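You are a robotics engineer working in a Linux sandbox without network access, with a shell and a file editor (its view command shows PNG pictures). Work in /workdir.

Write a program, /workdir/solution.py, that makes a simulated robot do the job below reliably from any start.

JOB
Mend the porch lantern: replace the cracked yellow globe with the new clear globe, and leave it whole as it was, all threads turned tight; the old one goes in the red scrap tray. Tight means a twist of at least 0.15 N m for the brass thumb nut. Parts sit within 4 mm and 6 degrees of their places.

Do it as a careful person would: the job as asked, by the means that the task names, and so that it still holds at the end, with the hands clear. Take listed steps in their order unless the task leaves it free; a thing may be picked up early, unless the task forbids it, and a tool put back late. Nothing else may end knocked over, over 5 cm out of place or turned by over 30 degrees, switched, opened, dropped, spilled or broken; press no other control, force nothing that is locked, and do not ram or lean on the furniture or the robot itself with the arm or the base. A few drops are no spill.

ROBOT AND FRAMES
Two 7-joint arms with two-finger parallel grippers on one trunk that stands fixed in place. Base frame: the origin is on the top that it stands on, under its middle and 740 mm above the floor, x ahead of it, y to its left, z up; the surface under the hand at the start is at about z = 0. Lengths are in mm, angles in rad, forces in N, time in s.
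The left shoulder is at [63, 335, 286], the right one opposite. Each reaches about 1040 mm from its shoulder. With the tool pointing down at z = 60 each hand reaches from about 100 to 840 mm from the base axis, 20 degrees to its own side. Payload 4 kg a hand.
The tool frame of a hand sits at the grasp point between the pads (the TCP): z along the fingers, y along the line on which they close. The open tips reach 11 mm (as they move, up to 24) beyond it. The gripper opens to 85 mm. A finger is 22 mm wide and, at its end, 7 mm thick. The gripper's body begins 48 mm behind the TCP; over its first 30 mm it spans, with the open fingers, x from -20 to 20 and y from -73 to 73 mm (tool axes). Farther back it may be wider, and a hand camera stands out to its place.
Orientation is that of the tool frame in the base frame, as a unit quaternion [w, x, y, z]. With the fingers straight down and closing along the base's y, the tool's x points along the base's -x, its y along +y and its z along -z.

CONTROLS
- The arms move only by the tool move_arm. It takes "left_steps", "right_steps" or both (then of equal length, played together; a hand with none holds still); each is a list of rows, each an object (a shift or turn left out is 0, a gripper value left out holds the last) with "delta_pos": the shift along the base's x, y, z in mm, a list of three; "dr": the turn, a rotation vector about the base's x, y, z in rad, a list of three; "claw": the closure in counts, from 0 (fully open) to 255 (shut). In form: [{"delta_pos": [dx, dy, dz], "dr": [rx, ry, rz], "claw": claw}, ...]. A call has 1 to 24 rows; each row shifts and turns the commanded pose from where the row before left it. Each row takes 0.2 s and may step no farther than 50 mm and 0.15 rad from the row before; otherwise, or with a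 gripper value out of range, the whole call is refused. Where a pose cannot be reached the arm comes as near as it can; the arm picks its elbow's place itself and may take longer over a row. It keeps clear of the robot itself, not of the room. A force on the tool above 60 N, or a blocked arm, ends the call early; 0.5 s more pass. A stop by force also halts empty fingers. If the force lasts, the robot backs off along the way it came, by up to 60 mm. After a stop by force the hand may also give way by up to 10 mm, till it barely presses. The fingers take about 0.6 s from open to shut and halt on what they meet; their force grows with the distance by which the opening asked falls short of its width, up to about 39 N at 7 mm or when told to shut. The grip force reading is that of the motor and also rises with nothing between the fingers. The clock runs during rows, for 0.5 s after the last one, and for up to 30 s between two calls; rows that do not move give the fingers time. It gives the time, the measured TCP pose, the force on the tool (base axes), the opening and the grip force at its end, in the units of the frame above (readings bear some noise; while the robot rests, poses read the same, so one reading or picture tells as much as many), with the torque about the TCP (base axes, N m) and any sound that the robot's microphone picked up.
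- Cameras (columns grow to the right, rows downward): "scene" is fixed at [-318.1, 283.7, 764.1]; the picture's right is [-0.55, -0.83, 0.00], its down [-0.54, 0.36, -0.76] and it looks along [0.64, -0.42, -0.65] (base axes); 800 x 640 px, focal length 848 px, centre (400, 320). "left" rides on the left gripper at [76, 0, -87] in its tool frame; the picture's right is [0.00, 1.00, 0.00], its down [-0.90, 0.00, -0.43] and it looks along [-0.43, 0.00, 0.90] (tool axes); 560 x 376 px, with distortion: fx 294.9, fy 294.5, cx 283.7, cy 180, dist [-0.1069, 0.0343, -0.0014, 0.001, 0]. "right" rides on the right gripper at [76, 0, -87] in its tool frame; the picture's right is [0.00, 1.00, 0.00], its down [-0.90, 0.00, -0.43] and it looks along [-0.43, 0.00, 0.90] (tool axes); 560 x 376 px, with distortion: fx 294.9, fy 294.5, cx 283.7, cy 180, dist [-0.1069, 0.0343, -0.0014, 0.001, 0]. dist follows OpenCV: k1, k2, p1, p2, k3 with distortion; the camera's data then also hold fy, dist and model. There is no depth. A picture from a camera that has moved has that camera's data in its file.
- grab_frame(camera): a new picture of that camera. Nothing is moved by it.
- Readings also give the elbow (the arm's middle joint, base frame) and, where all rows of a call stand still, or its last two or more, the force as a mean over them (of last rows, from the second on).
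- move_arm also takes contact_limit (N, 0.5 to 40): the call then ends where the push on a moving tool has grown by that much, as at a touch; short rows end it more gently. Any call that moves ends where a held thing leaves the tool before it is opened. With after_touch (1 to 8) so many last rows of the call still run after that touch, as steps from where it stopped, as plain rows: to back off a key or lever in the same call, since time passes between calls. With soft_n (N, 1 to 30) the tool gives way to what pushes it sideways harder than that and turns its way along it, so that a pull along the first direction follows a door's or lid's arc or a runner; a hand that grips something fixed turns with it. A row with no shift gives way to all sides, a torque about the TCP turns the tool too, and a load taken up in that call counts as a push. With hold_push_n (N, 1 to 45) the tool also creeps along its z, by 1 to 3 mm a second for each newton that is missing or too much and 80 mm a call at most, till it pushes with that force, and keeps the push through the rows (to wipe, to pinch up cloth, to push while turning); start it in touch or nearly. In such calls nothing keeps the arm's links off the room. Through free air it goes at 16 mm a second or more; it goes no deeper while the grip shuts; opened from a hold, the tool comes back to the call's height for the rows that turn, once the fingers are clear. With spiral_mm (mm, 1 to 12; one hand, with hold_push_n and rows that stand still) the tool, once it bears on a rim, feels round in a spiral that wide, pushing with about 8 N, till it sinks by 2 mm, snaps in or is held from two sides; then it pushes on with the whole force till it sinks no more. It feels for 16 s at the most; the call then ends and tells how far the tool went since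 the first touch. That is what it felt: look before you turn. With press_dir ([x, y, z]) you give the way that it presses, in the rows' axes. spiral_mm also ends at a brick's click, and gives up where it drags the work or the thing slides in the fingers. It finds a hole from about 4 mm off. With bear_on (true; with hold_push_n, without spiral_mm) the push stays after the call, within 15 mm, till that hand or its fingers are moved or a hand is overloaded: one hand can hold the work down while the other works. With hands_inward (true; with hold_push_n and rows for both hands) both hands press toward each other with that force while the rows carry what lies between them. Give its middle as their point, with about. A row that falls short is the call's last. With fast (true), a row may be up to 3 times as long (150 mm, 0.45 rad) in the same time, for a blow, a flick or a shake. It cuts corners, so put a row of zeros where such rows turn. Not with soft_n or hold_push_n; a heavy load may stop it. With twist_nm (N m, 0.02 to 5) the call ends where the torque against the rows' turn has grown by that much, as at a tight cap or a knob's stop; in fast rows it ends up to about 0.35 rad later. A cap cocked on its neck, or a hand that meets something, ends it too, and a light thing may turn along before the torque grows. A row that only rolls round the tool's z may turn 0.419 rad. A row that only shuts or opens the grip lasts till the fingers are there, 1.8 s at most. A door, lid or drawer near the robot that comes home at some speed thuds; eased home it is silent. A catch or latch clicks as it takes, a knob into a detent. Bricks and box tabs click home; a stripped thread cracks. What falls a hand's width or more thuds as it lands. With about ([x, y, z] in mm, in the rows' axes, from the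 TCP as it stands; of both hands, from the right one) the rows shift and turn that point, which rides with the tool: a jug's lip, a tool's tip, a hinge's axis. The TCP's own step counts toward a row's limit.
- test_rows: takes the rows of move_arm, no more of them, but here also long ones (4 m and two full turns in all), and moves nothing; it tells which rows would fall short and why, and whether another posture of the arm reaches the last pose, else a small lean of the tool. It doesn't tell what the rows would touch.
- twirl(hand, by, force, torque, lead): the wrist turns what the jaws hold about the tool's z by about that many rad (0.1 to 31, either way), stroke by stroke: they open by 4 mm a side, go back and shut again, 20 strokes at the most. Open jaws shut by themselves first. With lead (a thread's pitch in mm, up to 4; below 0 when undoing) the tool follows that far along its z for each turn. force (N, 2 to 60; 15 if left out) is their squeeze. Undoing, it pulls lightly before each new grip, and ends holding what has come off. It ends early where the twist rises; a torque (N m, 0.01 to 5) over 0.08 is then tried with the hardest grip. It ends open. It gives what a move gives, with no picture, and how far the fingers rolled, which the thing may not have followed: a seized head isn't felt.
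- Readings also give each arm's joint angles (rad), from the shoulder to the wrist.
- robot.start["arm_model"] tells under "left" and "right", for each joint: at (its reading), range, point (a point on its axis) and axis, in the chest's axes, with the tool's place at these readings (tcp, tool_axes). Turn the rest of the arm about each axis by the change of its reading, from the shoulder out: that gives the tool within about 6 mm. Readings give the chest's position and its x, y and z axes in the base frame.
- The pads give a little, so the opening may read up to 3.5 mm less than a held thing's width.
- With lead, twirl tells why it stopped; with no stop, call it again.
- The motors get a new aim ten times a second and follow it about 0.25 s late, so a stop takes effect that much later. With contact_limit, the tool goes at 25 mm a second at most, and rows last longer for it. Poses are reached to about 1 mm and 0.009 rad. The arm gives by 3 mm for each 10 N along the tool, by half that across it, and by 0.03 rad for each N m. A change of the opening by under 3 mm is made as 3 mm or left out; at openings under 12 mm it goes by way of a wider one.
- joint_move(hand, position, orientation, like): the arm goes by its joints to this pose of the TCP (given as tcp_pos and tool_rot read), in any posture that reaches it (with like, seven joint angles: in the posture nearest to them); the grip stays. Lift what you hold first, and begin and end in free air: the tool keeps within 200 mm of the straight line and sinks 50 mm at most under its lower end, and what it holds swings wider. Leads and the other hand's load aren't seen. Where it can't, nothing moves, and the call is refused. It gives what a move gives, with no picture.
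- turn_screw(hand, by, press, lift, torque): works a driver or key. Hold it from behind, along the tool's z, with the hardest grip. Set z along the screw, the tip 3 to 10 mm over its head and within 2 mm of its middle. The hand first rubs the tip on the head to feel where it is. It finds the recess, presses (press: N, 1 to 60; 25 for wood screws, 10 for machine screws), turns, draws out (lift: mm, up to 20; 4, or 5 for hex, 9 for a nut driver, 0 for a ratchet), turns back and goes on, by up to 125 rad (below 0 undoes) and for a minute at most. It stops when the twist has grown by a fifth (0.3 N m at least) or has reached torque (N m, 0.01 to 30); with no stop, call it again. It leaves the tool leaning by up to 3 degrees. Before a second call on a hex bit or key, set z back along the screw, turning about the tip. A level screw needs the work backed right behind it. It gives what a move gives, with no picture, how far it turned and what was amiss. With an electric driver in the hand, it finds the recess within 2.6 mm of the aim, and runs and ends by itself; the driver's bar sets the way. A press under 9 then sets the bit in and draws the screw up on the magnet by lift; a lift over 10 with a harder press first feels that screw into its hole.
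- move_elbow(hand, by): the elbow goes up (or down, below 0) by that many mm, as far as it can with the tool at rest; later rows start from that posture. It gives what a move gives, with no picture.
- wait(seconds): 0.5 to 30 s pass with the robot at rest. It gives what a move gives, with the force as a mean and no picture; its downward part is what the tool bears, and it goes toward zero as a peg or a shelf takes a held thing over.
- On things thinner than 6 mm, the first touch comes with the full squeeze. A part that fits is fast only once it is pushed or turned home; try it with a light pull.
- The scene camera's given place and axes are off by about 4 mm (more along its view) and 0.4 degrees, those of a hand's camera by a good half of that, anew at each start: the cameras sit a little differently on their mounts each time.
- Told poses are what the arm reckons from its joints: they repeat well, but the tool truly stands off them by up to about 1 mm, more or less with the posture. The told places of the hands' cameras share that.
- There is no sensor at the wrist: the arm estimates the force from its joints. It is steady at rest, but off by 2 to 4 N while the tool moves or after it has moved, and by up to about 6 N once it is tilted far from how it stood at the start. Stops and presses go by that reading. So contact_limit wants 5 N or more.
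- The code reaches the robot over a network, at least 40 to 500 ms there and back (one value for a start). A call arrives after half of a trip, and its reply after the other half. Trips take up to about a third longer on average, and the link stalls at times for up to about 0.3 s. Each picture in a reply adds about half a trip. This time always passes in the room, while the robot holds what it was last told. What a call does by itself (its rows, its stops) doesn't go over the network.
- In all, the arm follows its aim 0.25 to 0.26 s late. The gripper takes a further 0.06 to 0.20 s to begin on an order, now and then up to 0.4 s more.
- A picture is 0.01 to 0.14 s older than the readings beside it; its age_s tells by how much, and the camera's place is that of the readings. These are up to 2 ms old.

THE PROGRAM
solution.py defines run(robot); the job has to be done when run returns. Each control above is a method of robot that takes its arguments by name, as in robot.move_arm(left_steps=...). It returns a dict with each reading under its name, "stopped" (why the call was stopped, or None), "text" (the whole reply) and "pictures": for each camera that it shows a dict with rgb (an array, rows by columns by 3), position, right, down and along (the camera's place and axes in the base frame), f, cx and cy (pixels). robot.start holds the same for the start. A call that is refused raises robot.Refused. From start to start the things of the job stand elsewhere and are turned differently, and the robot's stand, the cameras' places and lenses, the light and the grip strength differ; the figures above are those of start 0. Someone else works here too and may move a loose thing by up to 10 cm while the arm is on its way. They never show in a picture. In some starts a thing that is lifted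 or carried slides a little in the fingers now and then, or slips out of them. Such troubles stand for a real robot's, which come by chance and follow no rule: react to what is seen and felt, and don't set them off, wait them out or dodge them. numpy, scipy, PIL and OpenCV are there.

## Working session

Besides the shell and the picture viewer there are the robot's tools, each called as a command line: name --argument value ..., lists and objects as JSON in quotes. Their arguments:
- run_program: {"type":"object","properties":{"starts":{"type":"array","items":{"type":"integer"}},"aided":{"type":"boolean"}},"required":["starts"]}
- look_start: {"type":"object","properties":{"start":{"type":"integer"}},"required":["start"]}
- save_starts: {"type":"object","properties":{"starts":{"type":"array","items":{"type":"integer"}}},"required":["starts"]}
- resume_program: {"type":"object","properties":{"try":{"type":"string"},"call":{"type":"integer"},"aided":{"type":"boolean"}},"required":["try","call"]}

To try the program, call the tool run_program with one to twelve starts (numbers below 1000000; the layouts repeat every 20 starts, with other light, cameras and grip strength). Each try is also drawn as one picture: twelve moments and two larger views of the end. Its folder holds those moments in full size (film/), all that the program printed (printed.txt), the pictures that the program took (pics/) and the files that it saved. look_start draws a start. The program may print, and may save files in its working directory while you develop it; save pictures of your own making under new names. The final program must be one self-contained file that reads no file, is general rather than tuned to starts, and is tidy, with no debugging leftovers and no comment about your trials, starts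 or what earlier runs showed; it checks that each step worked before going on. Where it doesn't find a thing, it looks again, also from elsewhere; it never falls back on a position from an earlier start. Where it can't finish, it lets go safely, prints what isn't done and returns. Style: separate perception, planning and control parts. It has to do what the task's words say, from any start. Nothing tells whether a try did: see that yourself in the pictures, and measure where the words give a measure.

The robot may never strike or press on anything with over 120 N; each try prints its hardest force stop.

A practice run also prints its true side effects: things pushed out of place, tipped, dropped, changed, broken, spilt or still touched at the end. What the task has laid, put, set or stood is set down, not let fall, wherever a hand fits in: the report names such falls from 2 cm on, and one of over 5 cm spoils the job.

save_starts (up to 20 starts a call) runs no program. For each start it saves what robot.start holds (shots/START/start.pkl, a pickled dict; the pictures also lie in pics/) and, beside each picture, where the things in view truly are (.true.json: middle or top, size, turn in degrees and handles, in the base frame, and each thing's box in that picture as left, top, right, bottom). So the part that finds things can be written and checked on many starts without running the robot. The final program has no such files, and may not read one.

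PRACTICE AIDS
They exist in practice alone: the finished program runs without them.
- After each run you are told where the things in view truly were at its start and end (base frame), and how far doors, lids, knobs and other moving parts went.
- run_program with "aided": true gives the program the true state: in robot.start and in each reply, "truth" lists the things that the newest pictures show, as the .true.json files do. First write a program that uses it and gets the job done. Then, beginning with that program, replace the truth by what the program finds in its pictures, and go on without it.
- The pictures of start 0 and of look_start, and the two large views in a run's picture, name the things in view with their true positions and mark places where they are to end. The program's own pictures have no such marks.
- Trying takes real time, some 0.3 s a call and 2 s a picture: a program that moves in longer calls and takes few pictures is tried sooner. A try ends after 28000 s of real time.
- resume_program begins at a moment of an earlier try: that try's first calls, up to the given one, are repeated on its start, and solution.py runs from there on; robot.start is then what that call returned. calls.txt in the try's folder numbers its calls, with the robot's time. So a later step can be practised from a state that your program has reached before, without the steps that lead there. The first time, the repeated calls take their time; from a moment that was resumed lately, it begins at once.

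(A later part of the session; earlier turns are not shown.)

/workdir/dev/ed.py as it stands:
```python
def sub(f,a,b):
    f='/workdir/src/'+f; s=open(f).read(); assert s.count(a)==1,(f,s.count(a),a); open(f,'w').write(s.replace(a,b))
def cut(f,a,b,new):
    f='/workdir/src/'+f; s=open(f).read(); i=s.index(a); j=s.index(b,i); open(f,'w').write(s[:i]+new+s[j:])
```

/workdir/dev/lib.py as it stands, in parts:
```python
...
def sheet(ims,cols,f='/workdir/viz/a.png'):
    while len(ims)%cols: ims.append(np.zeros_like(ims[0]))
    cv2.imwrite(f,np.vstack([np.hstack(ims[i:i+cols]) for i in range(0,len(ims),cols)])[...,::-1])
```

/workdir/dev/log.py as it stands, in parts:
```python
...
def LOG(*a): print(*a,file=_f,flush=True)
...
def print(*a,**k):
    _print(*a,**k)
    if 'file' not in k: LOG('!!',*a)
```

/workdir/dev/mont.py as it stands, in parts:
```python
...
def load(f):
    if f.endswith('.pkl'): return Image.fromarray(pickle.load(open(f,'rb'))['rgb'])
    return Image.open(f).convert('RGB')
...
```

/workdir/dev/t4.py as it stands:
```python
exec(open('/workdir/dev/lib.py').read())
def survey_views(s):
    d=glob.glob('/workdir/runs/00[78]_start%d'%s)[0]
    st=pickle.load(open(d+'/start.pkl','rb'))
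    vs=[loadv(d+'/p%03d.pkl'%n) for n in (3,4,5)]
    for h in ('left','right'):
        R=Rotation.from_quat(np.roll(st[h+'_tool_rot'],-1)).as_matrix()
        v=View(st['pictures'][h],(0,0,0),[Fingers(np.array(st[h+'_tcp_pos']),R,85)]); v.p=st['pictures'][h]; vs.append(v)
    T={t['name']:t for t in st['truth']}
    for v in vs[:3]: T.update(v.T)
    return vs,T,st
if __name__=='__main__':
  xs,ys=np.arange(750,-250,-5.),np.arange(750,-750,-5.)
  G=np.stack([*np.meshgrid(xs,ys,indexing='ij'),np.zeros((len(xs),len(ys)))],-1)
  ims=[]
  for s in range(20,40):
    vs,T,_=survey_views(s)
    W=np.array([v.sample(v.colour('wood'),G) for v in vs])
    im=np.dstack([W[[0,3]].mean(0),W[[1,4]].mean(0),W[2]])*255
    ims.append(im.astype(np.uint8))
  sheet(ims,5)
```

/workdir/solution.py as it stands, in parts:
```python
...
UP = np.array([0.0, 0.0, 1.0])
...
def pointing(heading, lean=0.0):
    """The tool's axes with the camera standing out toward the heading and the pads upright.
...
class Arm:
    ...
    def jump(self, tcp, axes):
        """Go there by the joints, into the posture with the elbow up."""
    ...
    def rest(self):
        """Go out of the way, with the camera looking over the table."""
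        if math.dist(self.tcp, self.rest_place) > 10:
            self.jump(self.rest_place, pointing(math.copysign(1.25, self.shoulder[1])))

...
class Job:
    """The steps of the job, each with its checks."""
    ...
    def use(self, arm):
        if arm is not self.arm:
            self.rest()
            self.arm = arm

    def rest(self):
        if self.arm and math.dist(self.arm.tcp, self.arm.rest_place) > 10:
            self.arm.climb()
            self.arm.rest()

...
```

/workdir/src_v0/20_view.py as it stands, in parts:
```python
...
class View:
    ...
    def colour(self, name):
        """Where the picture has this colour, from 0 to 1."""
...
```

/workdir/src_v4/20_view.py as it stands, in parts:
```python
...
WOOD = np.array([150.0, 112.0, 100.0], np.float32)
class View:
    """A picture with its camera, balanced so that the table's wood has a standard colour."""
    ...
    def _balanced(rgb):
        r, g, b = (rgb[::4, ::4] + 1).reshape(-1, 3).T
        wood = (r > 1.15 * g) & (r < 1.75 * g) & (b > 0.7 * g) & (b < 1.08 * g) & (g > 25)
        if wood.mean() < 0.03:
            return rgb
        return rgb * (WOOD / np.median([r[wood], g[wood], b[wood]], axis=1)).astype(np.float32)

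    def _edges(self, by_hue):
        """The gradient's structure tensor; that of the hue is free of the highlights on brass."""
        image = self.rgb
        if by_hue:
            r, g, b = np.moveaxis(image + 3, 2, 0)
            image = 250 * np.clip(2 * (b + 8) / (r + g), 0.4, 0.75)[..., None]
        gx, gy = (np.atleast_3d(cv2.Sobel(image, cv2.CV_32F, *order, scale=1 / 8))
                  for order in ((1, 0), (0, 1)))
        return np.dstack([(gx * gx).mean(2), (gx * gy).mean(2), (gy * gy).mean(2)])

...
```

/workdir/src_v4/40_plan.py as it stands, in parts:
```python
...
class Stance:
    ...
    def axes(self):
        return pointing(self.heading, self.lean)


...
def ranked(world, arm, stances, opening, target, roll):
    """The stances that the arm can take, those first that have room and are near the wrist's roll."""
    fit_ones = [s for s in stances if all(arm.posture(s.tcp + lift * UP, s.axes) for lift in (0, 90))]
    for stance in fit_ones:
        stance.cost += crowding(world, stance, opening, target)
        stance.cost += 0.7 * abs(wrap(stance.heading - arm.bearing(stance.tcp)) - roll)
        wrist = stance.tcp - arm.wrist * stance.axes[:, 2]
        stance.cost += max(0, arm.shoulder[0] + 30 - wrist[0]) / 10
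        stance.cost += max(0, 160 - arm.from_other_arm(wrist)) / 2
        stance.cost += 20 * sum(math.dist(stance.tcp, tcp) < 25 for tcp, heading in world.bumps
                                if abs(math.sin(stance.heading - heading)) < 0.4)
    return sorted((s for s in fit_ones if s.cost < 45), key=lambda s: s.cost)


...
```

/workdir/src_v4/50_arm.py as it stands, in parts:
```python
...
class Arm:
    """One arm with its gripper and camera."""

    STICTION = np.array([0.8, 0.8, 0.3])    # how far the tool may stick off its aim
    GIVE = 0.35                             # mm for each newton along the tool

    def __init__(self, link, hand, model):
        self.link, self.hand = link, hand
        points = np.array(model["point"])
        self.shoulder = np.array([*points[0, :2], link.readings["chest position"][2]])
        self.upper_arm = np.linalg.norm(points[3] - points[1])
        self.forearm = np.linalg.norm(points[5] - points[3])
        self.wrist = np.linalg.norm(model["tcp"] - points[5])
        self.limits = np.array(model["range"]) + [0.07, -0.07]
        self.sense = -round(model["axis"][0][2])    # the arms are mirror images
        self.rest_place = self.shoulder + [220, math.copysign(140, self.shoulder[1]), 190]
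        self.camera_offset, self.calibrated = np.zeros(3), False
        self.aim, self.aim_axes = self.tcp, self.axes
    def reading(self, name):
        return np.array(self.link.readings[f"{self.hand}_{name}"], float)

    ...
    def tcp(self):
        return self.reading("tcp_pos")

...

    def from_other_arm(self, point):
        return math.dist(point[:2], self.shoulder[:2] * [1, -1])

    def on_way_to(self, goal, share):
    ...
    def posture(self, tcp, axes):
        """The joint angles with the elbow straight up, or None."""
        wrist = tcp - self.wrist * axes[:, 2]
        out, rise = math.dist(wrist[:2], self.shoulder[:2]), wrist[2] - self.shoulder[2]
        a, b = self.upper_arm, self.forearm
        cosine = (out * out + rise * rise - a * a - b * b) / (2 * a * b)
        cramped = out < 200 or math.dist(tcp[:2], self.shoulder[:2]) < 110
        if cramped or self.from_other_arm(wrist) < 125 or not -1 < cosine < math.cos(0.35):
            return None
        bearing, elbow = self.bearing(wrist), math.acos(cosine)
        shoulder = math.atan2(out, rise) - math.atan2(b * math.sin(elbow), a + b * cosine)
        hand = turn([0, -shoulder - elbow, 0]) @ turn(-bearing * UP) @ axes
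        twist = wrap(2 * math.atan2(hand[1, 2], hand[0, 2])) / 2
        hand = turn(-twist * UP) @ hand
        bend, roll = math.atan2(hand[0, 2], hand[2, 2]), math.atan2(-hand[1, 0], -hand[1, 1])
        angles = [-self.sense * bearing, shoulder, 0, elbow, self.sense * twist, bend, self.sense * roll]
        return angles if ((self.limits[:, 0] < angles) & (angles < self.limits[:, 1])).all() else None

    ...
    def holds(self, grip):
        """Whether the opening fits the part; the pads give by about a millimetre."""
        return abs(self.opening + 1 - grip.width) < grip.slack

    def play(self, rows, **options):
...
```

View /workdir/runs/018_start109/film.png

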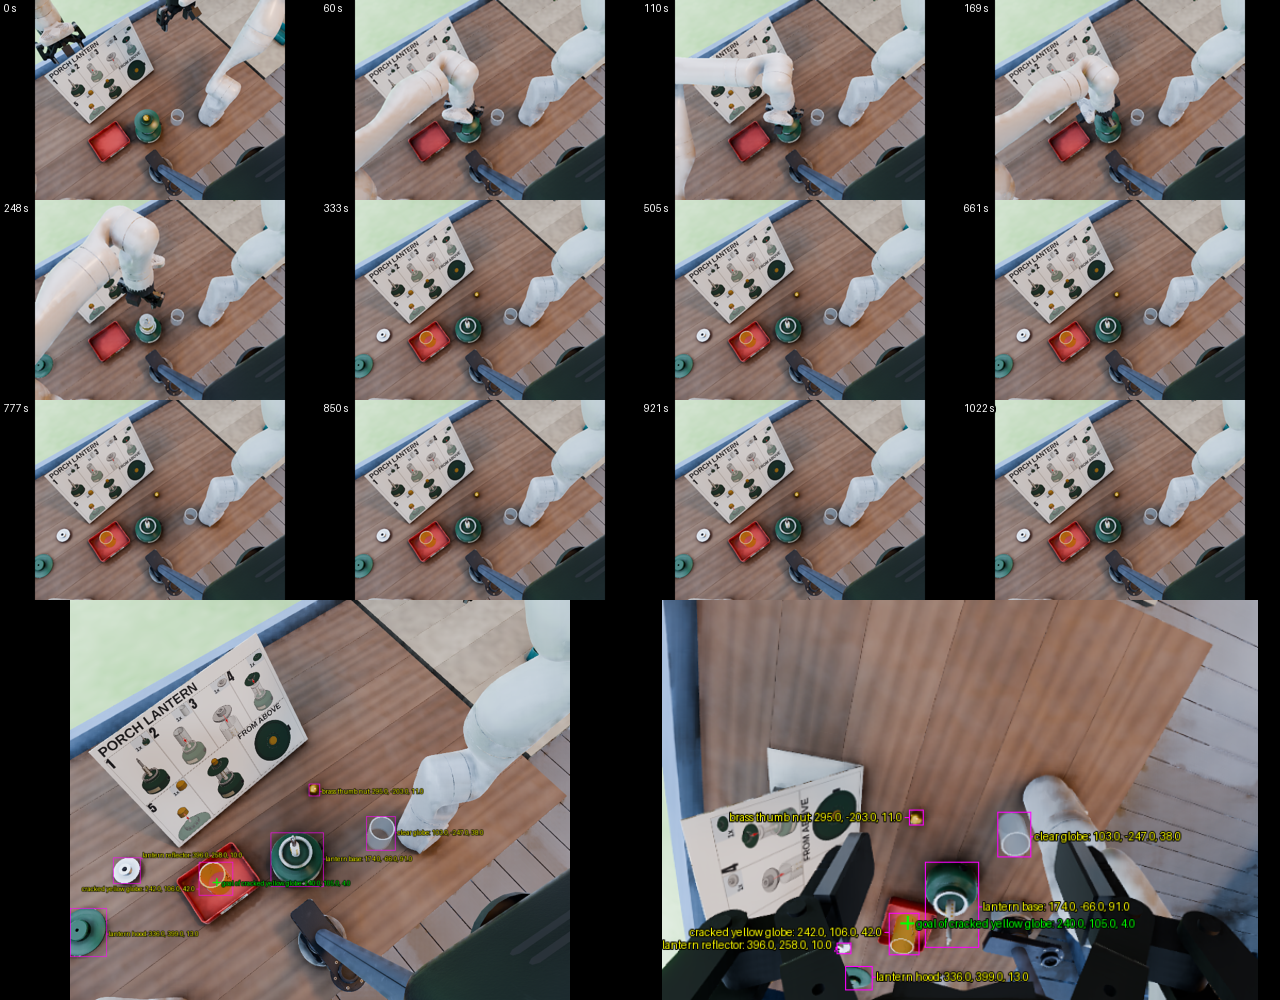

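```bash
cd /workdir && cat > dev/x4.py <<'EOF'
import re
def run(robot):
    j=Job(robot)
    for a in j.arms: a.rest()
    foot=j.arms[1].shoulder[:2]
    for A in j.arms:
        j.use(A)
        for az in (0.0,0.6,1.1,1.57,2.1):
            d3=np.array([math.cos(az),math.sin(az),0])
            for flip in (0,1):
                h=az+math.pi*flip; sg=1 if flip else -1
                start=np.array([*foot,355.])+ (200 if A is j.arms[0] else 230)*d3
                try: A.jump(start,pointing(h,0.25*sg))
                except Trouble as t: LOG('P',A.hand,az,flip,'nojump',str(t)[:60]); continue
                for lean in (0,0.25,0.5,0.7):
                    out=[]
                    for d in (75,85,95,105,115,130):
                        R=pointing(h,lean*sg); p0=np.array([*foot,0.])+d*d3
                        pts=[p0+(80+130-d)*d3+200*UP,p0+135*UP,p0+70*UP,p0+25*UP,p0+135*UP,p0+250*UP,p0+355*UP]
                        rows=[];prev=A.aim
                        for i,p in enumerate(pts):
                            rows.append({'delta_pos':(p-prev).tolist(),'dr':(Rotation.from_matrix(R@A.aim_axes.T).as_rotvec() if i==0 else np.zeros(3)).tolist()}); prev=p
                        t=robot.test_rows(**{A.hand+'_steps':rows})['text']
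                        bad=set(re.findall(r'row (\d+):',t))
                        out.append(''.join('x' if str(i+1) in bad else '.' for i in range(7)))
                        if bad and d==95 and lean==0.25: LOG('T',t[:420])
                    LOG('P',A.hand,az,flip,lean,' '.join(out))
    j.rest()
EOF
cat src/*.py dev/log.py dev/x4.py > solution.py
```

```text
(no output)
```

run_program --starts '[8]' --aided true

```text
start 8: the program ran to its end; ended at 126 s after 304 calls; force stops 0; side effects: none; picture: runs/019_start8/film.png
truly, at the start (base frame, mm): lantern base middle [372.0, -41.0, 91.0], turned -122.0 degrees; clear globe middle [181.0, -29.0, 38.0], turned -53.0 degrees; lantern hood middle [374.0, -39.0, 161.0], turned -122.0 degrees; brass thumb nut middle [374.0, -39.0, 184.0], turned -122.0 degrees; cracked yellow globe middle [374.0, -39.0, 110.0], turned -122.0 degrees; scrap top [290.0, 155.0, 4.0], turned -90.0 degrees; red scrap tray middle [290.0, 155.0, 15.0], turned -90.0 degrees; lantern leaflet middle [613.0, -47.0, 133.0], turned -93.0 degrees
truly, at the end (base frame, mm): lantern base middle [372.0, -41.0, 91.0], turned -122.0 degrees; clear globe middle [181.0, -29.0, 38.0], turned -53.0 degrees; lantern hood middle [374.0, -39.0, 161.0], turned -122.0 degrees; brass thumb nut middle [374.0, -39.0, 184.0], turned -122.0 degrees; cracked yellow globe middle [374.0, -39.0, 110.0], turned -122.0 degrees; scrap top [290.0, 155.0, 4.0], turned -90.0 degrees
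```

```bash
cd /workdir; grep "^P" runs/019_start8/log.txt | cut -c3-; grep "^T" runs/019_start8/log.txt | head -2
```

```text
left 0.0 0 nojump the left hand cannot reach [ 260. -330.  355.]
left 0.0 1 nojump the left hand cannot reach [ 260. -330.  355.]
left 0.6 0 0 .x..... .x..... .x..... .x..... ....x.. .......
left 0.6 0 0.25 .x..... .x..... .....x. ....... ....... .......
left 0.6 0 0.5 ....... ....... ....... ....... ....... .......
left 0.6 0 0.7 ....... ....... ....... ....... ....... .......
left 0.6 1 0 .x..... .x..... .x..... .x..... .x..... .x.....
left 0.6 1 0.25 .x..... .x..... .x..... .x..... .x..... ....x..
left 0.6 1 0.5 .x..... .x..... .x..... ....... ....... .......
left 0.6 1 0.7 .....x. ....... ....... ....... ....... .......
left 1.1 0 0 .x..... .x..... .x..... .x..... ....x.. .......
left 1.1 0 0.25 .x..... .x..... .....x. ....... ....... .......
left 1.1 0 0.5 ....... ....... ....... ....... ....... .......
left 1.1 0 0.7 ....... ....... ....... ....... ....... .......
left 1.1 1 0 .x..... .x..... .x..... .x..... .x..... .x.....
left 1.1 1 0.25 .x..... .x..... .x..... .x..... .x..... ....x..
left 1.1 1 0.5 .x..... .x..... .x..... ....... ....... .......
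left 1.1 1 0.7 ....x.. ....... ....... ....... ....... .......
left 1.57 0 nojump the left hand cannot reach [  60. -130.  355.]
left 1.57 1 0 .x..... .x..... .x..... .x..... .x..... .x.....
left 1.57 1 0.25 .x..... .x..... .x..... .x..... .x..... .....x.
left 1.57 1 0.5 .x..... .x..... .x..... ....... ....... .......
left 1.57 1 0.7 .....x. ....... ....... ....... ....... .......
left 2.1 0 0 .x..... .x..... .x..... .x..... ......x ......x
left 2.1 0 0.25 .x..... ....x.. ....... ....... ....... .......
left 2.1 0 0.5 x...... x...... x...... x...... x...... x......
left 2.1 0 0.7 x...... x...... x...... x...... x...... x......
left 2.1 1 0 .x..... .x..... .x..... .x..... .x..... .x.....
left 2.1 1 0.25 .x..... .x..... .x..... .x..... .x..... ......x
left 2.1 1 0.5 x...... x...... x...... x...... x...... x......
left 2.1 1 0.7 x...... x...... x...... x...... x...... x......
right 0.0 0 0 .x..... .x..... .x..... .x..... .x..... .x.....
right 0.0 0 0.25 .x..... .x..... .x..... .x..... ..x.... ..x....
right 0.0 0 0.5 ..x.... ....... ....... ....... ....... .......
right 0.0 0 0.7 ....... ....... ....... ....... ....... .......
right 0.0 1 nojump the right hand cannot reach [ 290. -330.  355.]
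right 0.6 0 0 .x..... .x..... .x..... .x..... .x..... .x.....
right 0.6 0 0.25 .x..... .x..... .x..... ..x.... ..x.... ..x....
right 0.6 0 0.5 ..x.... ....... ....... ....... ....... .......
right 0.6 0 0.7 ....... ....... ....... ....... ....... .......
right 0.6 1 nojump the right hand cannot reach [ 250. -200.  355.]
right 1.1 0 0 .x..... .x..... .x..... .x..... .x..... .x.....
right 1.1 0 0.25 .x..... .x..... .x..... ..x.... ..x.... ..x....
right 1.1 0 0.5 ..x.... ....... ....... ....... ....... .......
right 1.1 0 0.7 ....... ....... ....... ....... ....... .......
right 1.1 1 nojump the right hand cannot reach [ 164. -125.  355.]
right 1.57 0 0 .x..... .x..... .x..... .x..... .x..... .x.....
right 1.57 0 0.25 .x..... .x..... .x..... ..x.... ..x.... ..x....
right 1.57 0 0.5 ..x.... ....... ....... ....... ....... .......
right 1.57 0 0.7 ....... ....... ....... ....... ....... .......
right 1.57 1 nojump the right hand cannot reach [  60. -100.  355.]
right 2.1 0 0 .x..... .x..... .x..... .x..... .x..... .x.....
right 2.1 0 0.25 .x..... .x..... .x..... ..x.... ..x.... ..x....
right 2.1 0 0.5 x...... x...... x...... x...... x...... x......
right 2.1 0 0.7 x...... x...... x...... x...... x...... x......
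right 2.1 1 nojump the right hand cannot reach [ -56. -131.  355.]
T left hand would fall short: row 6, 7 (row 6: the arm would meet the other arm; short by 75.0 mm and 0.0 rad; another posture of the arm reaches the last pose)
T left hand would fall short: row 2, 3, 4, 5, 6, 7 (row 2: the arm would meet the other arm; short by 45.0 mm and 0.0 rad; no clear posture reaches the last pose from here; it does with the tool turned by [-0.244, 0.052, 0.052] rad about the base axes)
```

```bash
cd /workdir && cat > /tmp/e6.py <<'EOF'
exec(open('/workdir/dev/ed.py').read())
sub('50_arm.py','''    def from_other_arm(self, point):
        return math.dist(point[:2], self.shoulder[:2] * [1, -1])
''','''    def leeway(self, tcp, axes):
        """How much room the hand has left beside the upright first links of both arms."""
        centres = (tcp + self.BALLS[:, :3] @ axes.T)[:, :2]
        gaps = [np.linalg.norm(centres - self.shoulder[:2] * [1, side], axis=1) for side in (1, -1)]
        return float(np.min(gaps - self.BALLS[:, 3])) - self.COLUMN
''')
sub('50_arm.py','''    GIVE = 0.35                             # mm for each newton along the tool
''','''    GIVE = 0.35                             # mm for each newton along the tool
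    COLUMN = 76.0                           # how far the robot keeps a hand from a shoulder's axis
    # The hand as balls in the tool's axes, each with its radius: fingers, knuckles, camera, wrist.
    BALLS = np.array([(0, -45, 0, 0), (0, 45, 0, 0), (0, -58, -60, 18), (0, 58, -60, 18),
                      (70, 0, -80, 18), (0, 0, -95, 48), (0, 0, -300, 48)], float)
''')
sub('50_arm.py','''        cramped = out < 200 or math.dist(tcp[:2], self.shoulder[:2]) < 110
        if cramped or self.from_other_arm(wrist) < 125 or not -1 < cosine < math.cos(0.35):
''','''        if out < 200 or not -1 < cosine < math.cos(0.35) or self.leeway(tcp, axes) < 0:
''')
sub('40_plan.py','''        stance.cost += max(0, 160 - arm.from_other_arm(wrist)) / 2
''','''        stance.cost += max(0, 12 - arm.leeway(stance.tcp, stance.axes))
''')
sub('40_plan.py','s.cost < 45','s.cost < 55')
sub('50_arm.py','''        """Whether the opening fits the part; the pads give by about a millimetre."""
        return abs(self.opening + 1 - grip.width) < grip.slack
''','''        """Whether the fingers press on something as wide as the part; the pads give by a millimetre."""
        return abs(self.opening + 1 - grip.width) < grip.slack and self.reading("finger_force") > 5
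''')
EOF
python3 /tmp/e6.py; python3 dev/chk.py | grep -v "unused local"
cat > dev/t26.py <<'EOF'
exec(open('/workdir/dev/lib.py').read())
import json
from PIL import Image
def lp(d,n):
    f=glob.glob('/workdir/runs/%s/pics/%03d_*.json'%(d,n))[0]; p=json.load(open(f)); p['rgb']=np.array(Image.open(f[:-4]+'png').convert('RGB')); return p
if __name__=='__main__':
    p=lp('018_start104',134); print({k:v for k,v in p.items() if k!='rgb'})
    ims=[cv2.resize(lp('018_start104',n)['rgb'],(560,376)) for n in (127,134,139,141)]; sheet(ims,2)
EOF
python3 dev/t26.py
```

```text
1680 lines
{'position': [343.2, -60.3, 352.7], 'right': [0.6901, -0.7237, 0.0022], 'down': [-0.6536, -0.6221, 0.4311], 'along': [-0.3106, -0.2988, -0.9023], 'f': 294.9, 'cx': 283.7, 'cy': 180.0, 'fy': 294.5, 'dist': [-0.1069, 0.0343, -0.0014, 0.001, 0], 'model': 'radial', 'age_s': 0.048}
```

View /workdir/viz/a.png

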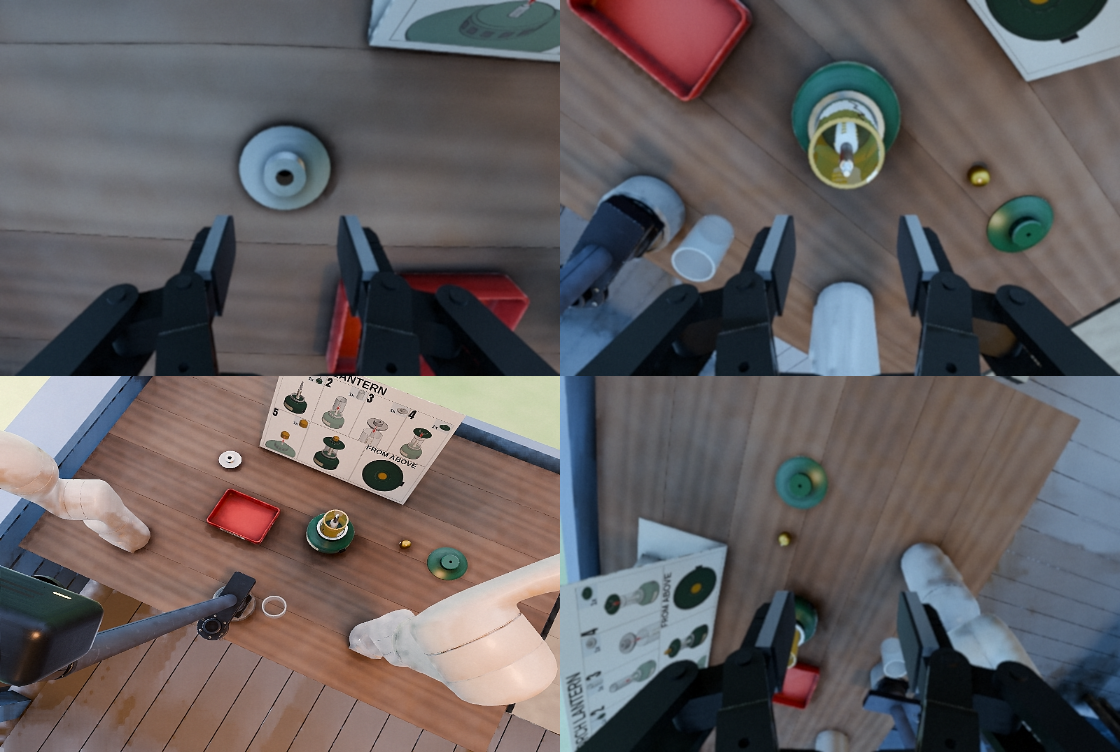

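```bash
cd /workdir && cat > dev/t27.py <<'EOF'
__name__='x'
exec(open('/workdir/dev/t26.py').read())
import collections
for s in range(100,112):
    d='018_start%d'%s; res=collections.defaultdict(list)
    for f in sorted(glob.glob('/workdir/runs/%s/pics/*.png'%d))[:75]:
        rgb=np.array(Image.open(f).convert('RGB')).astype(np.float32); rgb=cv2.GaussianBlur(rgb,(0,0),0.7)
        r,g,b=(rgb[::4,::4]+1).reshape(-1,3).T
        wood=(r>1.15*g)&(r<1.75*g)&(b>0.7*g)&(b<1.08*g)&(g>25)
        m=np.median([r[wood],g[wood],b[wood]],axis=1) if wood.sum() else np.ones(3)
        res[f.split('_')[-1][0]].append((wood.mean(),m[0]/m[1],m[2]/m[1],m[1]))
    print(s,' | '.join('%s w%.2f-%.2f r%.2f-%.2f b%.2f-%.2f g%d-%d'%(c,*np.array([np.min(v,0),np.max(v,0)]).T.ravel()) for c,v in sorted(res.items())))
p=lp('018_start104',127); v=View(p); print(v.rgb[165,255],v.rgb[100,100],v.rgb[150,450],p['rgb'][165,255],p['rgb'][100,100],p['rgb'][150,450])
EOF
python3 dev/t27.py
```

```text
100 l w0.28-0.71 r1.20-1.34 b0.87-0.93 g110-167 | r w0.39-0.48 r1.35-1.41 b0.84-0.85 g87-99 | s w0.34-0.34 r1.28-1.30 b0.87-0.89 g96-99
101 l w0.33-0.70 r1.22-1.31 b0.84-0.90 g75-119 | r w0.49-0.74 r1.30-1.36 b0.84-0.87 g94-120 | s w0.52-0.54 r1.25-1.26 b0.90-0.91 g101-101
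102 l w0.26-0.63 r1.21-1.29 b0.87-0.93 g84-112 | r w0.45-0.69 r1.27-1.31 b0.86-0.88 g78-104 | s w0.51-0.53 r1.26-1.27 b0.88-0.88 g93-93
103 l w0.32-0.76 r1.26-1.40 b0.82-0.90 g95-128 | r w0.47-0.69 r1.28-1.42 b0.83-0.91 g87-113 | s w0.42-0.55 r1.26-1.27 b0.87-0.89 g102-103
104 l w0.11-0.52 r1.18-1.27 b0.91-0.98 g87-122 | r w0.01-0.19 r1.17-1.21 b0.90-0.95 g69-93 | s w0.59-0.61 r1.32-1.34 b0.87-0.88 g105-105
105 l w0.28-0.43 r1.23-1.23 b0.93-0.95 g108-110 | r w0.34-0.72 r1.26-1.37 b0.87-0.94 g83-99 | s w0.51-0.52 r1.26-1.29 b0.90-0.91 g94-95
106 l w0.33-0.67 r1.19-1.34 b0.86-0.94 g90-120 | r w0.28-0.69 r1.25-1.33 b0.86-0.89 g88-116 | s w0.42-0.45 r1.28-1.30 b0.87-0.89 g103-103
107 l w0.28-0.50 r1.20-1.30 b0.87-0.94 g81-109 | r w0.33-0.68 r1.24-1.39 b0.84-0.93 g76-98 | s w0.41-0.47 r1.27-1.28 b0.89-0.90 g80-82
108 l w0.42-0.43 r1.22-1.26 b0.90-0.92 g103-112 | r w0.33-0.73 r1.27-1.37 b0.81-0.87 g84-109 | s w0.60-0.65 r1.29-1.30 b0.87-0.88 g95-97
109 l w0.24-0.56 r1.20-1.31 b0.89-0.97 g65-93 | r w0.38-0.49 r1.25-1.34 b0.85-0.90 g83-115 | s w0.19-0.20 r1.20-1.22 b0.87-0.88 g107-108
110 l w0.33-0.77 r1.22-1.31 b0.90-0.94 g92-127 | r w0.47-0.71 r1.31-1.37 b0.85-0.88 g102-131 | s w0.56-0.60 r1.26-1.27 b0.90-0.91 g116-117
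111 l w0.40-0.71 r1.26-1.36 b0.85-0.90 g83-114 | r w0.32-0.59 r1.25-1.33 b0.85-0.90 g97-112 | s w0.46-0.46 r1.26-1.27 b0.88-0.89 g112-113
[121.35972 155.5837  183.43398] [109.70874 116.87036 126.21946] [96.281784 92.88224  92.84397 ] [121 155 183] [111 118 127] [96 92 92]
```

```bash
cd /workdir && cat > dev/t28.py <<'EOF'
__name__='x'
exec(open('/workdir/dev/t26.py').read())
def old(s):
    r,g,b=s.T; w=(r>1.15*g)&(r<1.75*g)&(b>0.7*g)&(b<1.08*g)&(g>25)
    return np.ones(3) if w.mean()<0.03 else WOOD/np.median(s[w],axis=0)
def new(s):
    gains=np.ones(3)
    for least in (1.05,1.2,1.2,1.2):
        r,g,b=(s*gains).T; w=(r>least*g)&(r<1.75*g)&(b>0.7*g)&(b<1.08*g)&(g>25)
        if w.mean()>0.01: gains=WOOD/np.median(s[w],axis=0)
    return gains,w.mean()
out=[]
fs=sorted(glob.glob('/workdir/runs/018_*/pics/*.png'))+sorted(glob.glob('/workdir/runs/01[23]_*/pics/*.png'))[::3]
for f in fs:
    rgb=cv2.GaussianBlur(np.array(Image.open(f).convert('RGB')).astype(np.float32),(0,0),0.7); s=(rgb[::4,::4]+1).reshape(-1,3)
    a=old(s); b,w=new(s); out.append((f,a,b,w))
pickle.dump(out,open('/tmp/g.pkl','wb'))
d=np.array([[np.log(b[0]/b[1]/(a[0]/a[1])),np.log(b[2]/b[1]/(a[2]/a[1])),np.log(b[1]/a[1])] for f,a,b,w in out])
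print(len(out),np.round(np.percentile(d,[0,1,10,50,90,99,100],axis=0),3))
idx=[i for i in np.argsort(-np.abs(d[:,0])-0.3*np.abs(d[:,2])) if '104' not in out[i][0][:28] ][:9]+list(np.argsort(-np.abs(d[:,0]))[:3])
ims=[]
for i in idx:
    f,a,b,w=out[i]; print(f[14:],np.round(d[i],2),round(w,2))
    rgb=np.array(Image.open(f).convert('RGB')).astype(np.float32)
    for g in (a,b): ims.append(cv2.resize(np.clip(rgb*g,0,255).astype(np.uint8),(210,141),interpolation=cv2.INTER_AREA))
sheet(ims,6)
EOF
python3 dev/t28.py
```

```text
1344 [[-0.053 -0.155 -0.194]
 [-0.03  -0.048 -0.147]
 [-0.009 -0.017 -0.033]
 [ 0.001 -0.    -0.002]
 [ 0.028  0.009  0.007]
 [ 0.062  0.035  0.04 ]
 [ 0.284  0.08   0.131]]
012_start6/pics/000_left.png [ 0.08 -0.04 -0.17] 0.47
018_start100/pics/211_left.png [ 0.07 -0.06 -0.09] 0.49
012_start1/pics/000_left.png [ 0.06 -0.05 -0.1 ] 0.41
013_start76/pics/371_left.png [ 0.06 -0.03 -0.11] 0.5
012_start1/pics/103_left.png [ 0.06 -0.03 -0.09] 0.69
012_start1/pics/120_left.png [ 0.06 -0.03 -0.08] 0.5
013_start63/pics/591_right.png [-0.03  0.08 -0.16] 0.36
013_start63/pics/349_right.png [-0.04  0.07 -0.14] 0.36
013_start63/pics/453_right.png [-0.03  0.08 -0.15] 0.36
018_start104/pics/127_right.png [ 0.28 -0.16  0.13] 0.73
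018_start104/pics/167_right.png [ 0.12 -0.09 -0.17] 0.54
018_start104/pics/160_right.png [ 0.11 -0.1  -0.19] 0.48
```

View /workdir/viz/a.png

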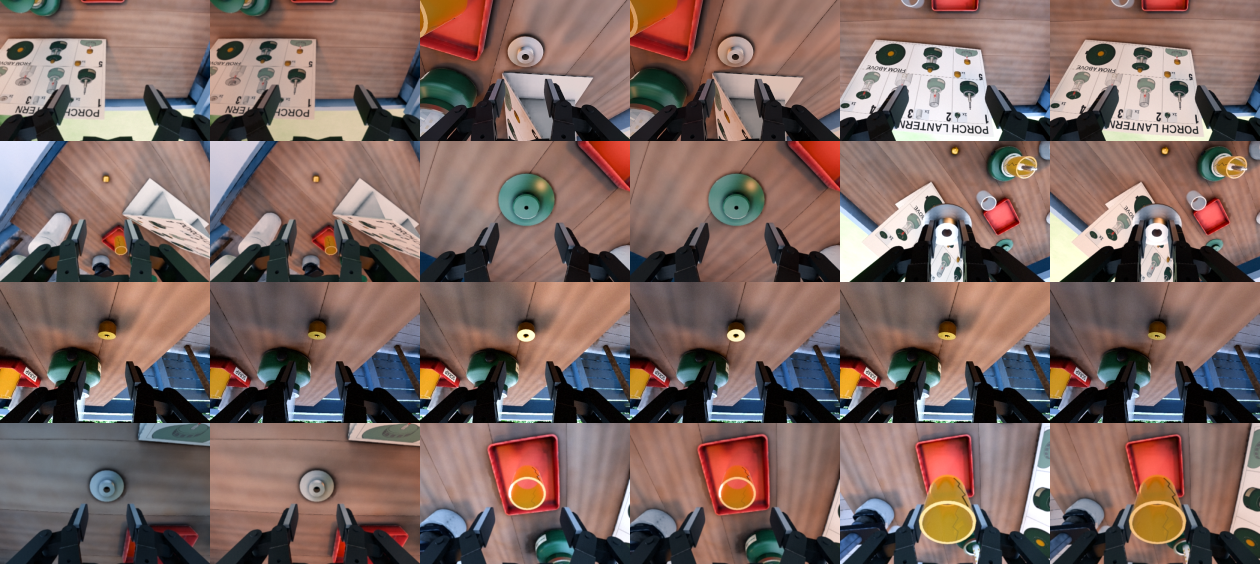

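```bash
cd /workdir && cat > dev/t28.py <<'EOF'
__name__='x'
exec(open('/workdir/dev/t26.py').read())
def old(s):
    r,g,b=s.T; w=(r>1.15*g)&(r<1.75*g)&(b>0.7*g)&(b<1.08*g)&(g>25)
    return np.ones(3) if w.mean()<0.03 else WOOD/np.median(s[w],axis=0)
def mk(least,n,q=80):
  def new(s):
    r,g,b=s.T
    # first guess: the warmest fifth of the picture is wood
    ok=(g>25)&(r<1.75*g)&(b>0.7*g)
    first=min(1.15,np.percentile((r/g)[ok],q))
    gains=np.ones(3)
    for l in [first]+[least]*n:
        r,g,b=(s*gains).T; w=(r>l*g)&(r<1.75*g)&(b>0.7*g)&(b<1.08*g)&(g>25)
        if w.mean()>0.01: gains=WOOD/np.median(s[w],axis=0)
    return gains
  return new
fs=sorted(glob.glob('/workdir/runs/018_*/pics/*.png'))[::2]+sorted(glob.glob('/workdir/runs/01[23]_*/pics/*.png'))[::6]+['/workdir/runs/012_start6/pics/000_left.png','/workdir/runs/018_start104/pics/127_right.png']
S=[(cv2.GaussianBlur(np.array(Image.open(f).convert('RGB')).astype(np.float32),(0,0),0.7)[::6,::6]+1).reshape(-1,3) for f in fs]
ch=lambda g:np.array([np.log(g[0]/g[1]),np.log(g[2]/g[1]),np.log(g[1])])
O=np.array([ch(old(s)) for s in S])
for name,fn in (('old',old),('1.2',mk(1.2,3)),('1.23',mk(1.23,3)),('1.25',mk(1.25,3))):
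    N=np.array([ch(fn(s)) for s in S]); d=N-O
    print(name,'vs old r',np.round(np.percentile(d[:,0],[0,1,10,50,90,99]),3),'last',np.round(d[-2:],2).tolist())
    for cast in ([0.88,1,1.1],[1.12,1,0.9],[1,1.08,1],[1,0.92,1]):
        c=np.array(cast,np.float32); e=np.abs(np.array([ch(fn(s*c)*c) for s in S])-N)[:,:2].max(1)
        print('    ',cast,np.round(np.percentile(e,[50,90,99,100]),3))
EOF
python3 dev/t28.py
```

```text
old vs old r [0. 0. 0. 0. 0. 0.] last [[0.0, 0.0, 0.0], [0.0, 0.0, 0.0]]
     [0.88, 1, 1.1] [0.06  0.21  0.256 0.265]
     [1.12, 1, 0.9] [0.023 0.053 0.08  0.219]
     [1, 1.08, 1] [0.031 0.069 0.205 0.214]
     [1, 0.92, 1] [0.008 0.025 0.048 0.169]
1.2 vs old r [-0.056 -0.03  -0.009  0.     0.03   0.065] last [[0.08, -0.04, -0.16], [0.28, -0.16, 0.13]]
     [0.88, 1, 1.1] [0.001 0.006 0.035 0.09 ]
     [1.12, 1, 0.9] [0.    0.003 0.013 0.085]
     [1, 1.08, 1] [0.    0.004 0.03  0.086]
     [1, 0.92, 1] [0.    0.001 0.007 0.021]
1.23 vs old r [-0.062 -0.044 -0.022 -0.006  0.016  0.056] last [[0.07, -0.03, -0.14], [0.26, -0.13, 0.18]]
     [0.88, 1, 1.1] [0.002 0.012 0.068 0.117]
     [1.12, 1, 0.9] [0.001 0.005 0.024 0.064]
     [1, 1.08, 1] [0.001 0.007 0.032 0.109]
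     [1, 0.92, 1] [0.    0.003 0.011 0.059]
1.25 vs old r [-0.075 -0.061 -0.035 -0.014  0.009  0.042] last [[-0.01, -0.0, 0.03], [0.24, -0.13, 0.23]]
     [0.88, 1, 1.1] [0.003 0.021 0.101 0.127]
     [1.12, 1, 0.9] [0.001 0.006 0.023 0.104]
     [1, 1.08, 1] [0.001 0.012 0.084 0.127]
     [1, 0.92, 1] [0.    0.003 0.013 0.073]
```

```bash
cd /workdir && cat > /tmp/e7.py <<'EOF'
exec(open('/workdir/dev/ed.py').read())
cut('20_view.py','        r, g, b = (rgb[::4, ::4] + 1)','    def _edges','''        """Begin with the picture's warmest part, and let the gains settle on what then looks like wood."""
        samples, gains = (rgb[::4, ::4] + 1).reshape(-1, 3), np.ones(3, np.float32)
        for first in (True, False, False, False):
            r, g, b = (samples * gains).T
            wood = (r < 1.75 * g) & (b > 0.7 * g) & (g > 25)
            if wood.any():
                wood &= r > g * (min(1.15, np.percentile((r / g)[wood], 80)) if first else 1.22)
                wood &= (b < 1.08 * g) & (first | (g < 1.35 * WOOD[1]))
            if wood.mean() > 0.01:
                gains = WOOD / np.median(samples[wood], axis=0)
        return rgb * gains

''')
EOF
python3 /tmp/e7.py; cat > dev/t29.py <<'EOF'
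__name__='x'
exec(open('/workdir/dev/t26.py').read())
def oldb(rgb):
    s=(rgb[::4,::4]+1).reshape(-1,3); r,g,b=s.T; w=(r>1.15*g)&(r<1.75*g)&(b>0.7*g)&(b<1.08*g)&(g>25)
    return rgb if w.mean()<0.03 else rgb*(WOOD/np.median(s[w],axis=0)).astype(np.float32)
newb=View._balanced; ims=[]; rows=[]
for d in sorted(glob.glob('/workdir/runs/01[238]_*')):
    for f in glob.glob(d+'/pics/00[0-7]_*.json'):
        p=json.load(open(f)); p['rgb']=np.array(Image.open(f[:-4]+'png').convert('RGB')); m=[]
        for b in (oldb,newb):
            View._balanced=staticmethod(b); v=View(p); assert v.rgb.dtype==np.float32; m.append(cv2.blur(v.colour('wood'),(5,5))>0.6)
        rows.append(((m[1]&~m[0]).mean(),(m[0]&~m[1]).mean(),f,p['rgb'],m))
for k in (0,1):
  for a,b,f,rgb,m in sorted(rows,key=lambda r:-r[k])[:8 if k==0 else 4]:
    im=rgb.copy(); im[m[1]&~m[0]]=(0,255,0); im[m[0]&~m[1]]=(255,0,0); im[m[0]&m[1]]//=2
    im=cv2.resize(im,(315,212),interpolation=cv2.INTER_AREA); cv2.putText(im,f[14:26]+f[-14:-5],(4,14),0,0.45,(255,255,0),1); ims.append(im)
sheet(ims,4)
EOF
python3 dev/t29.py
```

```text
(no output)
```

View /workdir/viz/a.png

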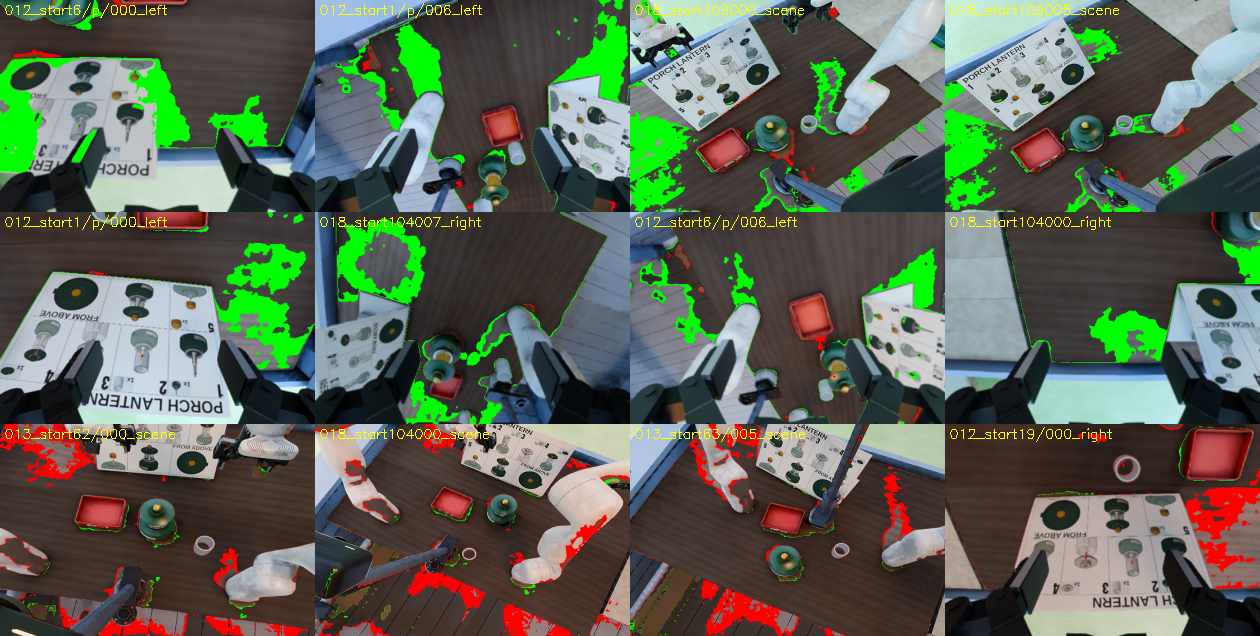

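```bash
cd /workdir && cat dev/t6.py | head -30; cat dev/t22.py | head -40
```

```text
__name__='x'
exec(open('/workdir/dev/t4.py').read())
import time,sys,types
_search=search; last=[]
def search(*a,**k):
    r=_search(*a,**k); last[:]=[round(x,2) for _,x in r[:3]]; return r
for s in range(20,40):
    vs,T,st=survey_views(s); t0=time.time(); out=[]; w=Job(types.SimpleNamespace(start=st)).world
    for name,S in (('lantern hood',BASE),('scrap',TRAY),('clear globe',NEW_GLOBE)):
        ok=w.discover(vs[:3],S); c=np.array((T[name].get('centre') or T[name]['top'])[:2])
        out.append('%s e%s %s'%(name[-4:],(w.body(S).foot[:2]-c).round().astype(int) if ok else None,last))
    print(s,' | '.join(out),'%.1fs'%(time.time()-t0),flush=True)
__name__='x'
exec(open('/workdir/dev/t4.py').read())
import types,json; __name__='__main__'
from multiprocessing import Pool
def leaf(s):
    for f in glob.glob('/workdir/shots/%d/pics/*true.json'%(s%20)):
        J=json.load(open(f)); J=J if isinstance(J,list) else J['things']
        for t in J:
            if 'leaf' in t['name']: return t
def tent(t):
    u,v=np.meshgrid(np.linspace(-210,210,60),np.linspace(-1,1,61)); R=turn(UP*np.radians(t['yaw']))
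    return np.stack([u,v*96,265*(1-abs(v))],-1).reshape(-1,3)@R.T+[*t['centre'][:2],0]
def clear(st,P,opening):
    q=(P-st.tcp)@st.axes; best=1e9
    for h in (0,40,80,120,200):   # the way down
        q=(P-st.tcp-h*UP)@st.axes
        d=np.hypot(np.hypot(q[:,0],q[:,1]),q[:,2]-np.clip(q[:,2],-310,-95))-48
        g=np.linalg.norm(q-np.clip(q,[-20,-73,-78],[20,73,-10]),axis=1); c=np.linalg.norm(q-np.clip(q,[50,-25,-115],[100,25,-62]),axis=1)
        best=min(best,d.min(),g.min(),c.min())
    return best
def one(s):
    vs,T,st=survey_views(s); rng=np.random.default_rng(s); t=leaf(s)
    if not t: return []
    P=tent(t); J=Job(types.SimpleNamespace(start=st)); w=J.world
    for v in vs: w.room.add(v)
    w.loose[BASE]=standing(BASE,T['lantern hood']['centre'])
    w.loose[TRAY]=Body(TRAY,np.array([*T['scrap']['top'][:2],0.]),turn(UP*np.radians(T['scrap']['yaw'])))
    w.mounted=[NEW_GLOBE,REFLECTOR,HOOD]; out=[]
    for k in range(5):
        while 1:
            xy=rng.uniform([150,-450],[520,450])
            if min(b.gap(np.array([*xy,5.])) for b in w.bodies())>25 and np.linalg.norm(P[P[:,2]<120,:2]-xy,axis=1).min()>25 and abs(((np.array([*xy,0])-t['centre'])@turn(UP*np.radians(t['yaw'])))[1])>96 or False: 
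                if np.linalg.norm(w.fixtures-xy,axis=1).min()>100: break
        w.put(resting(NUT,np.array([*xy,0.]),rng.integers(1,3),rng.uniform(-3,3))); w.fallen.add(NUT)
        try: A=J.arm=J.handiest_arm(NUT,None)
        except Trouble: out.append((s,'NONE',xy.round())); continue
        g=grasps(w,A,NUT,2.7)[0]; b=w.body(NUT)
        if b.quarters==1: w.put(resting(NUT,b.middle,1,g.heading)); b=w.body(NUT)
        H=Hold(b,grip_for(b),g.tcp,g.axes); w.remove(NUT); A.aim,A.aim_axes=g.tcp,g.axes; lean,q=nearest_upright(H)
        PK=parkings(w,A,H); n=0
```

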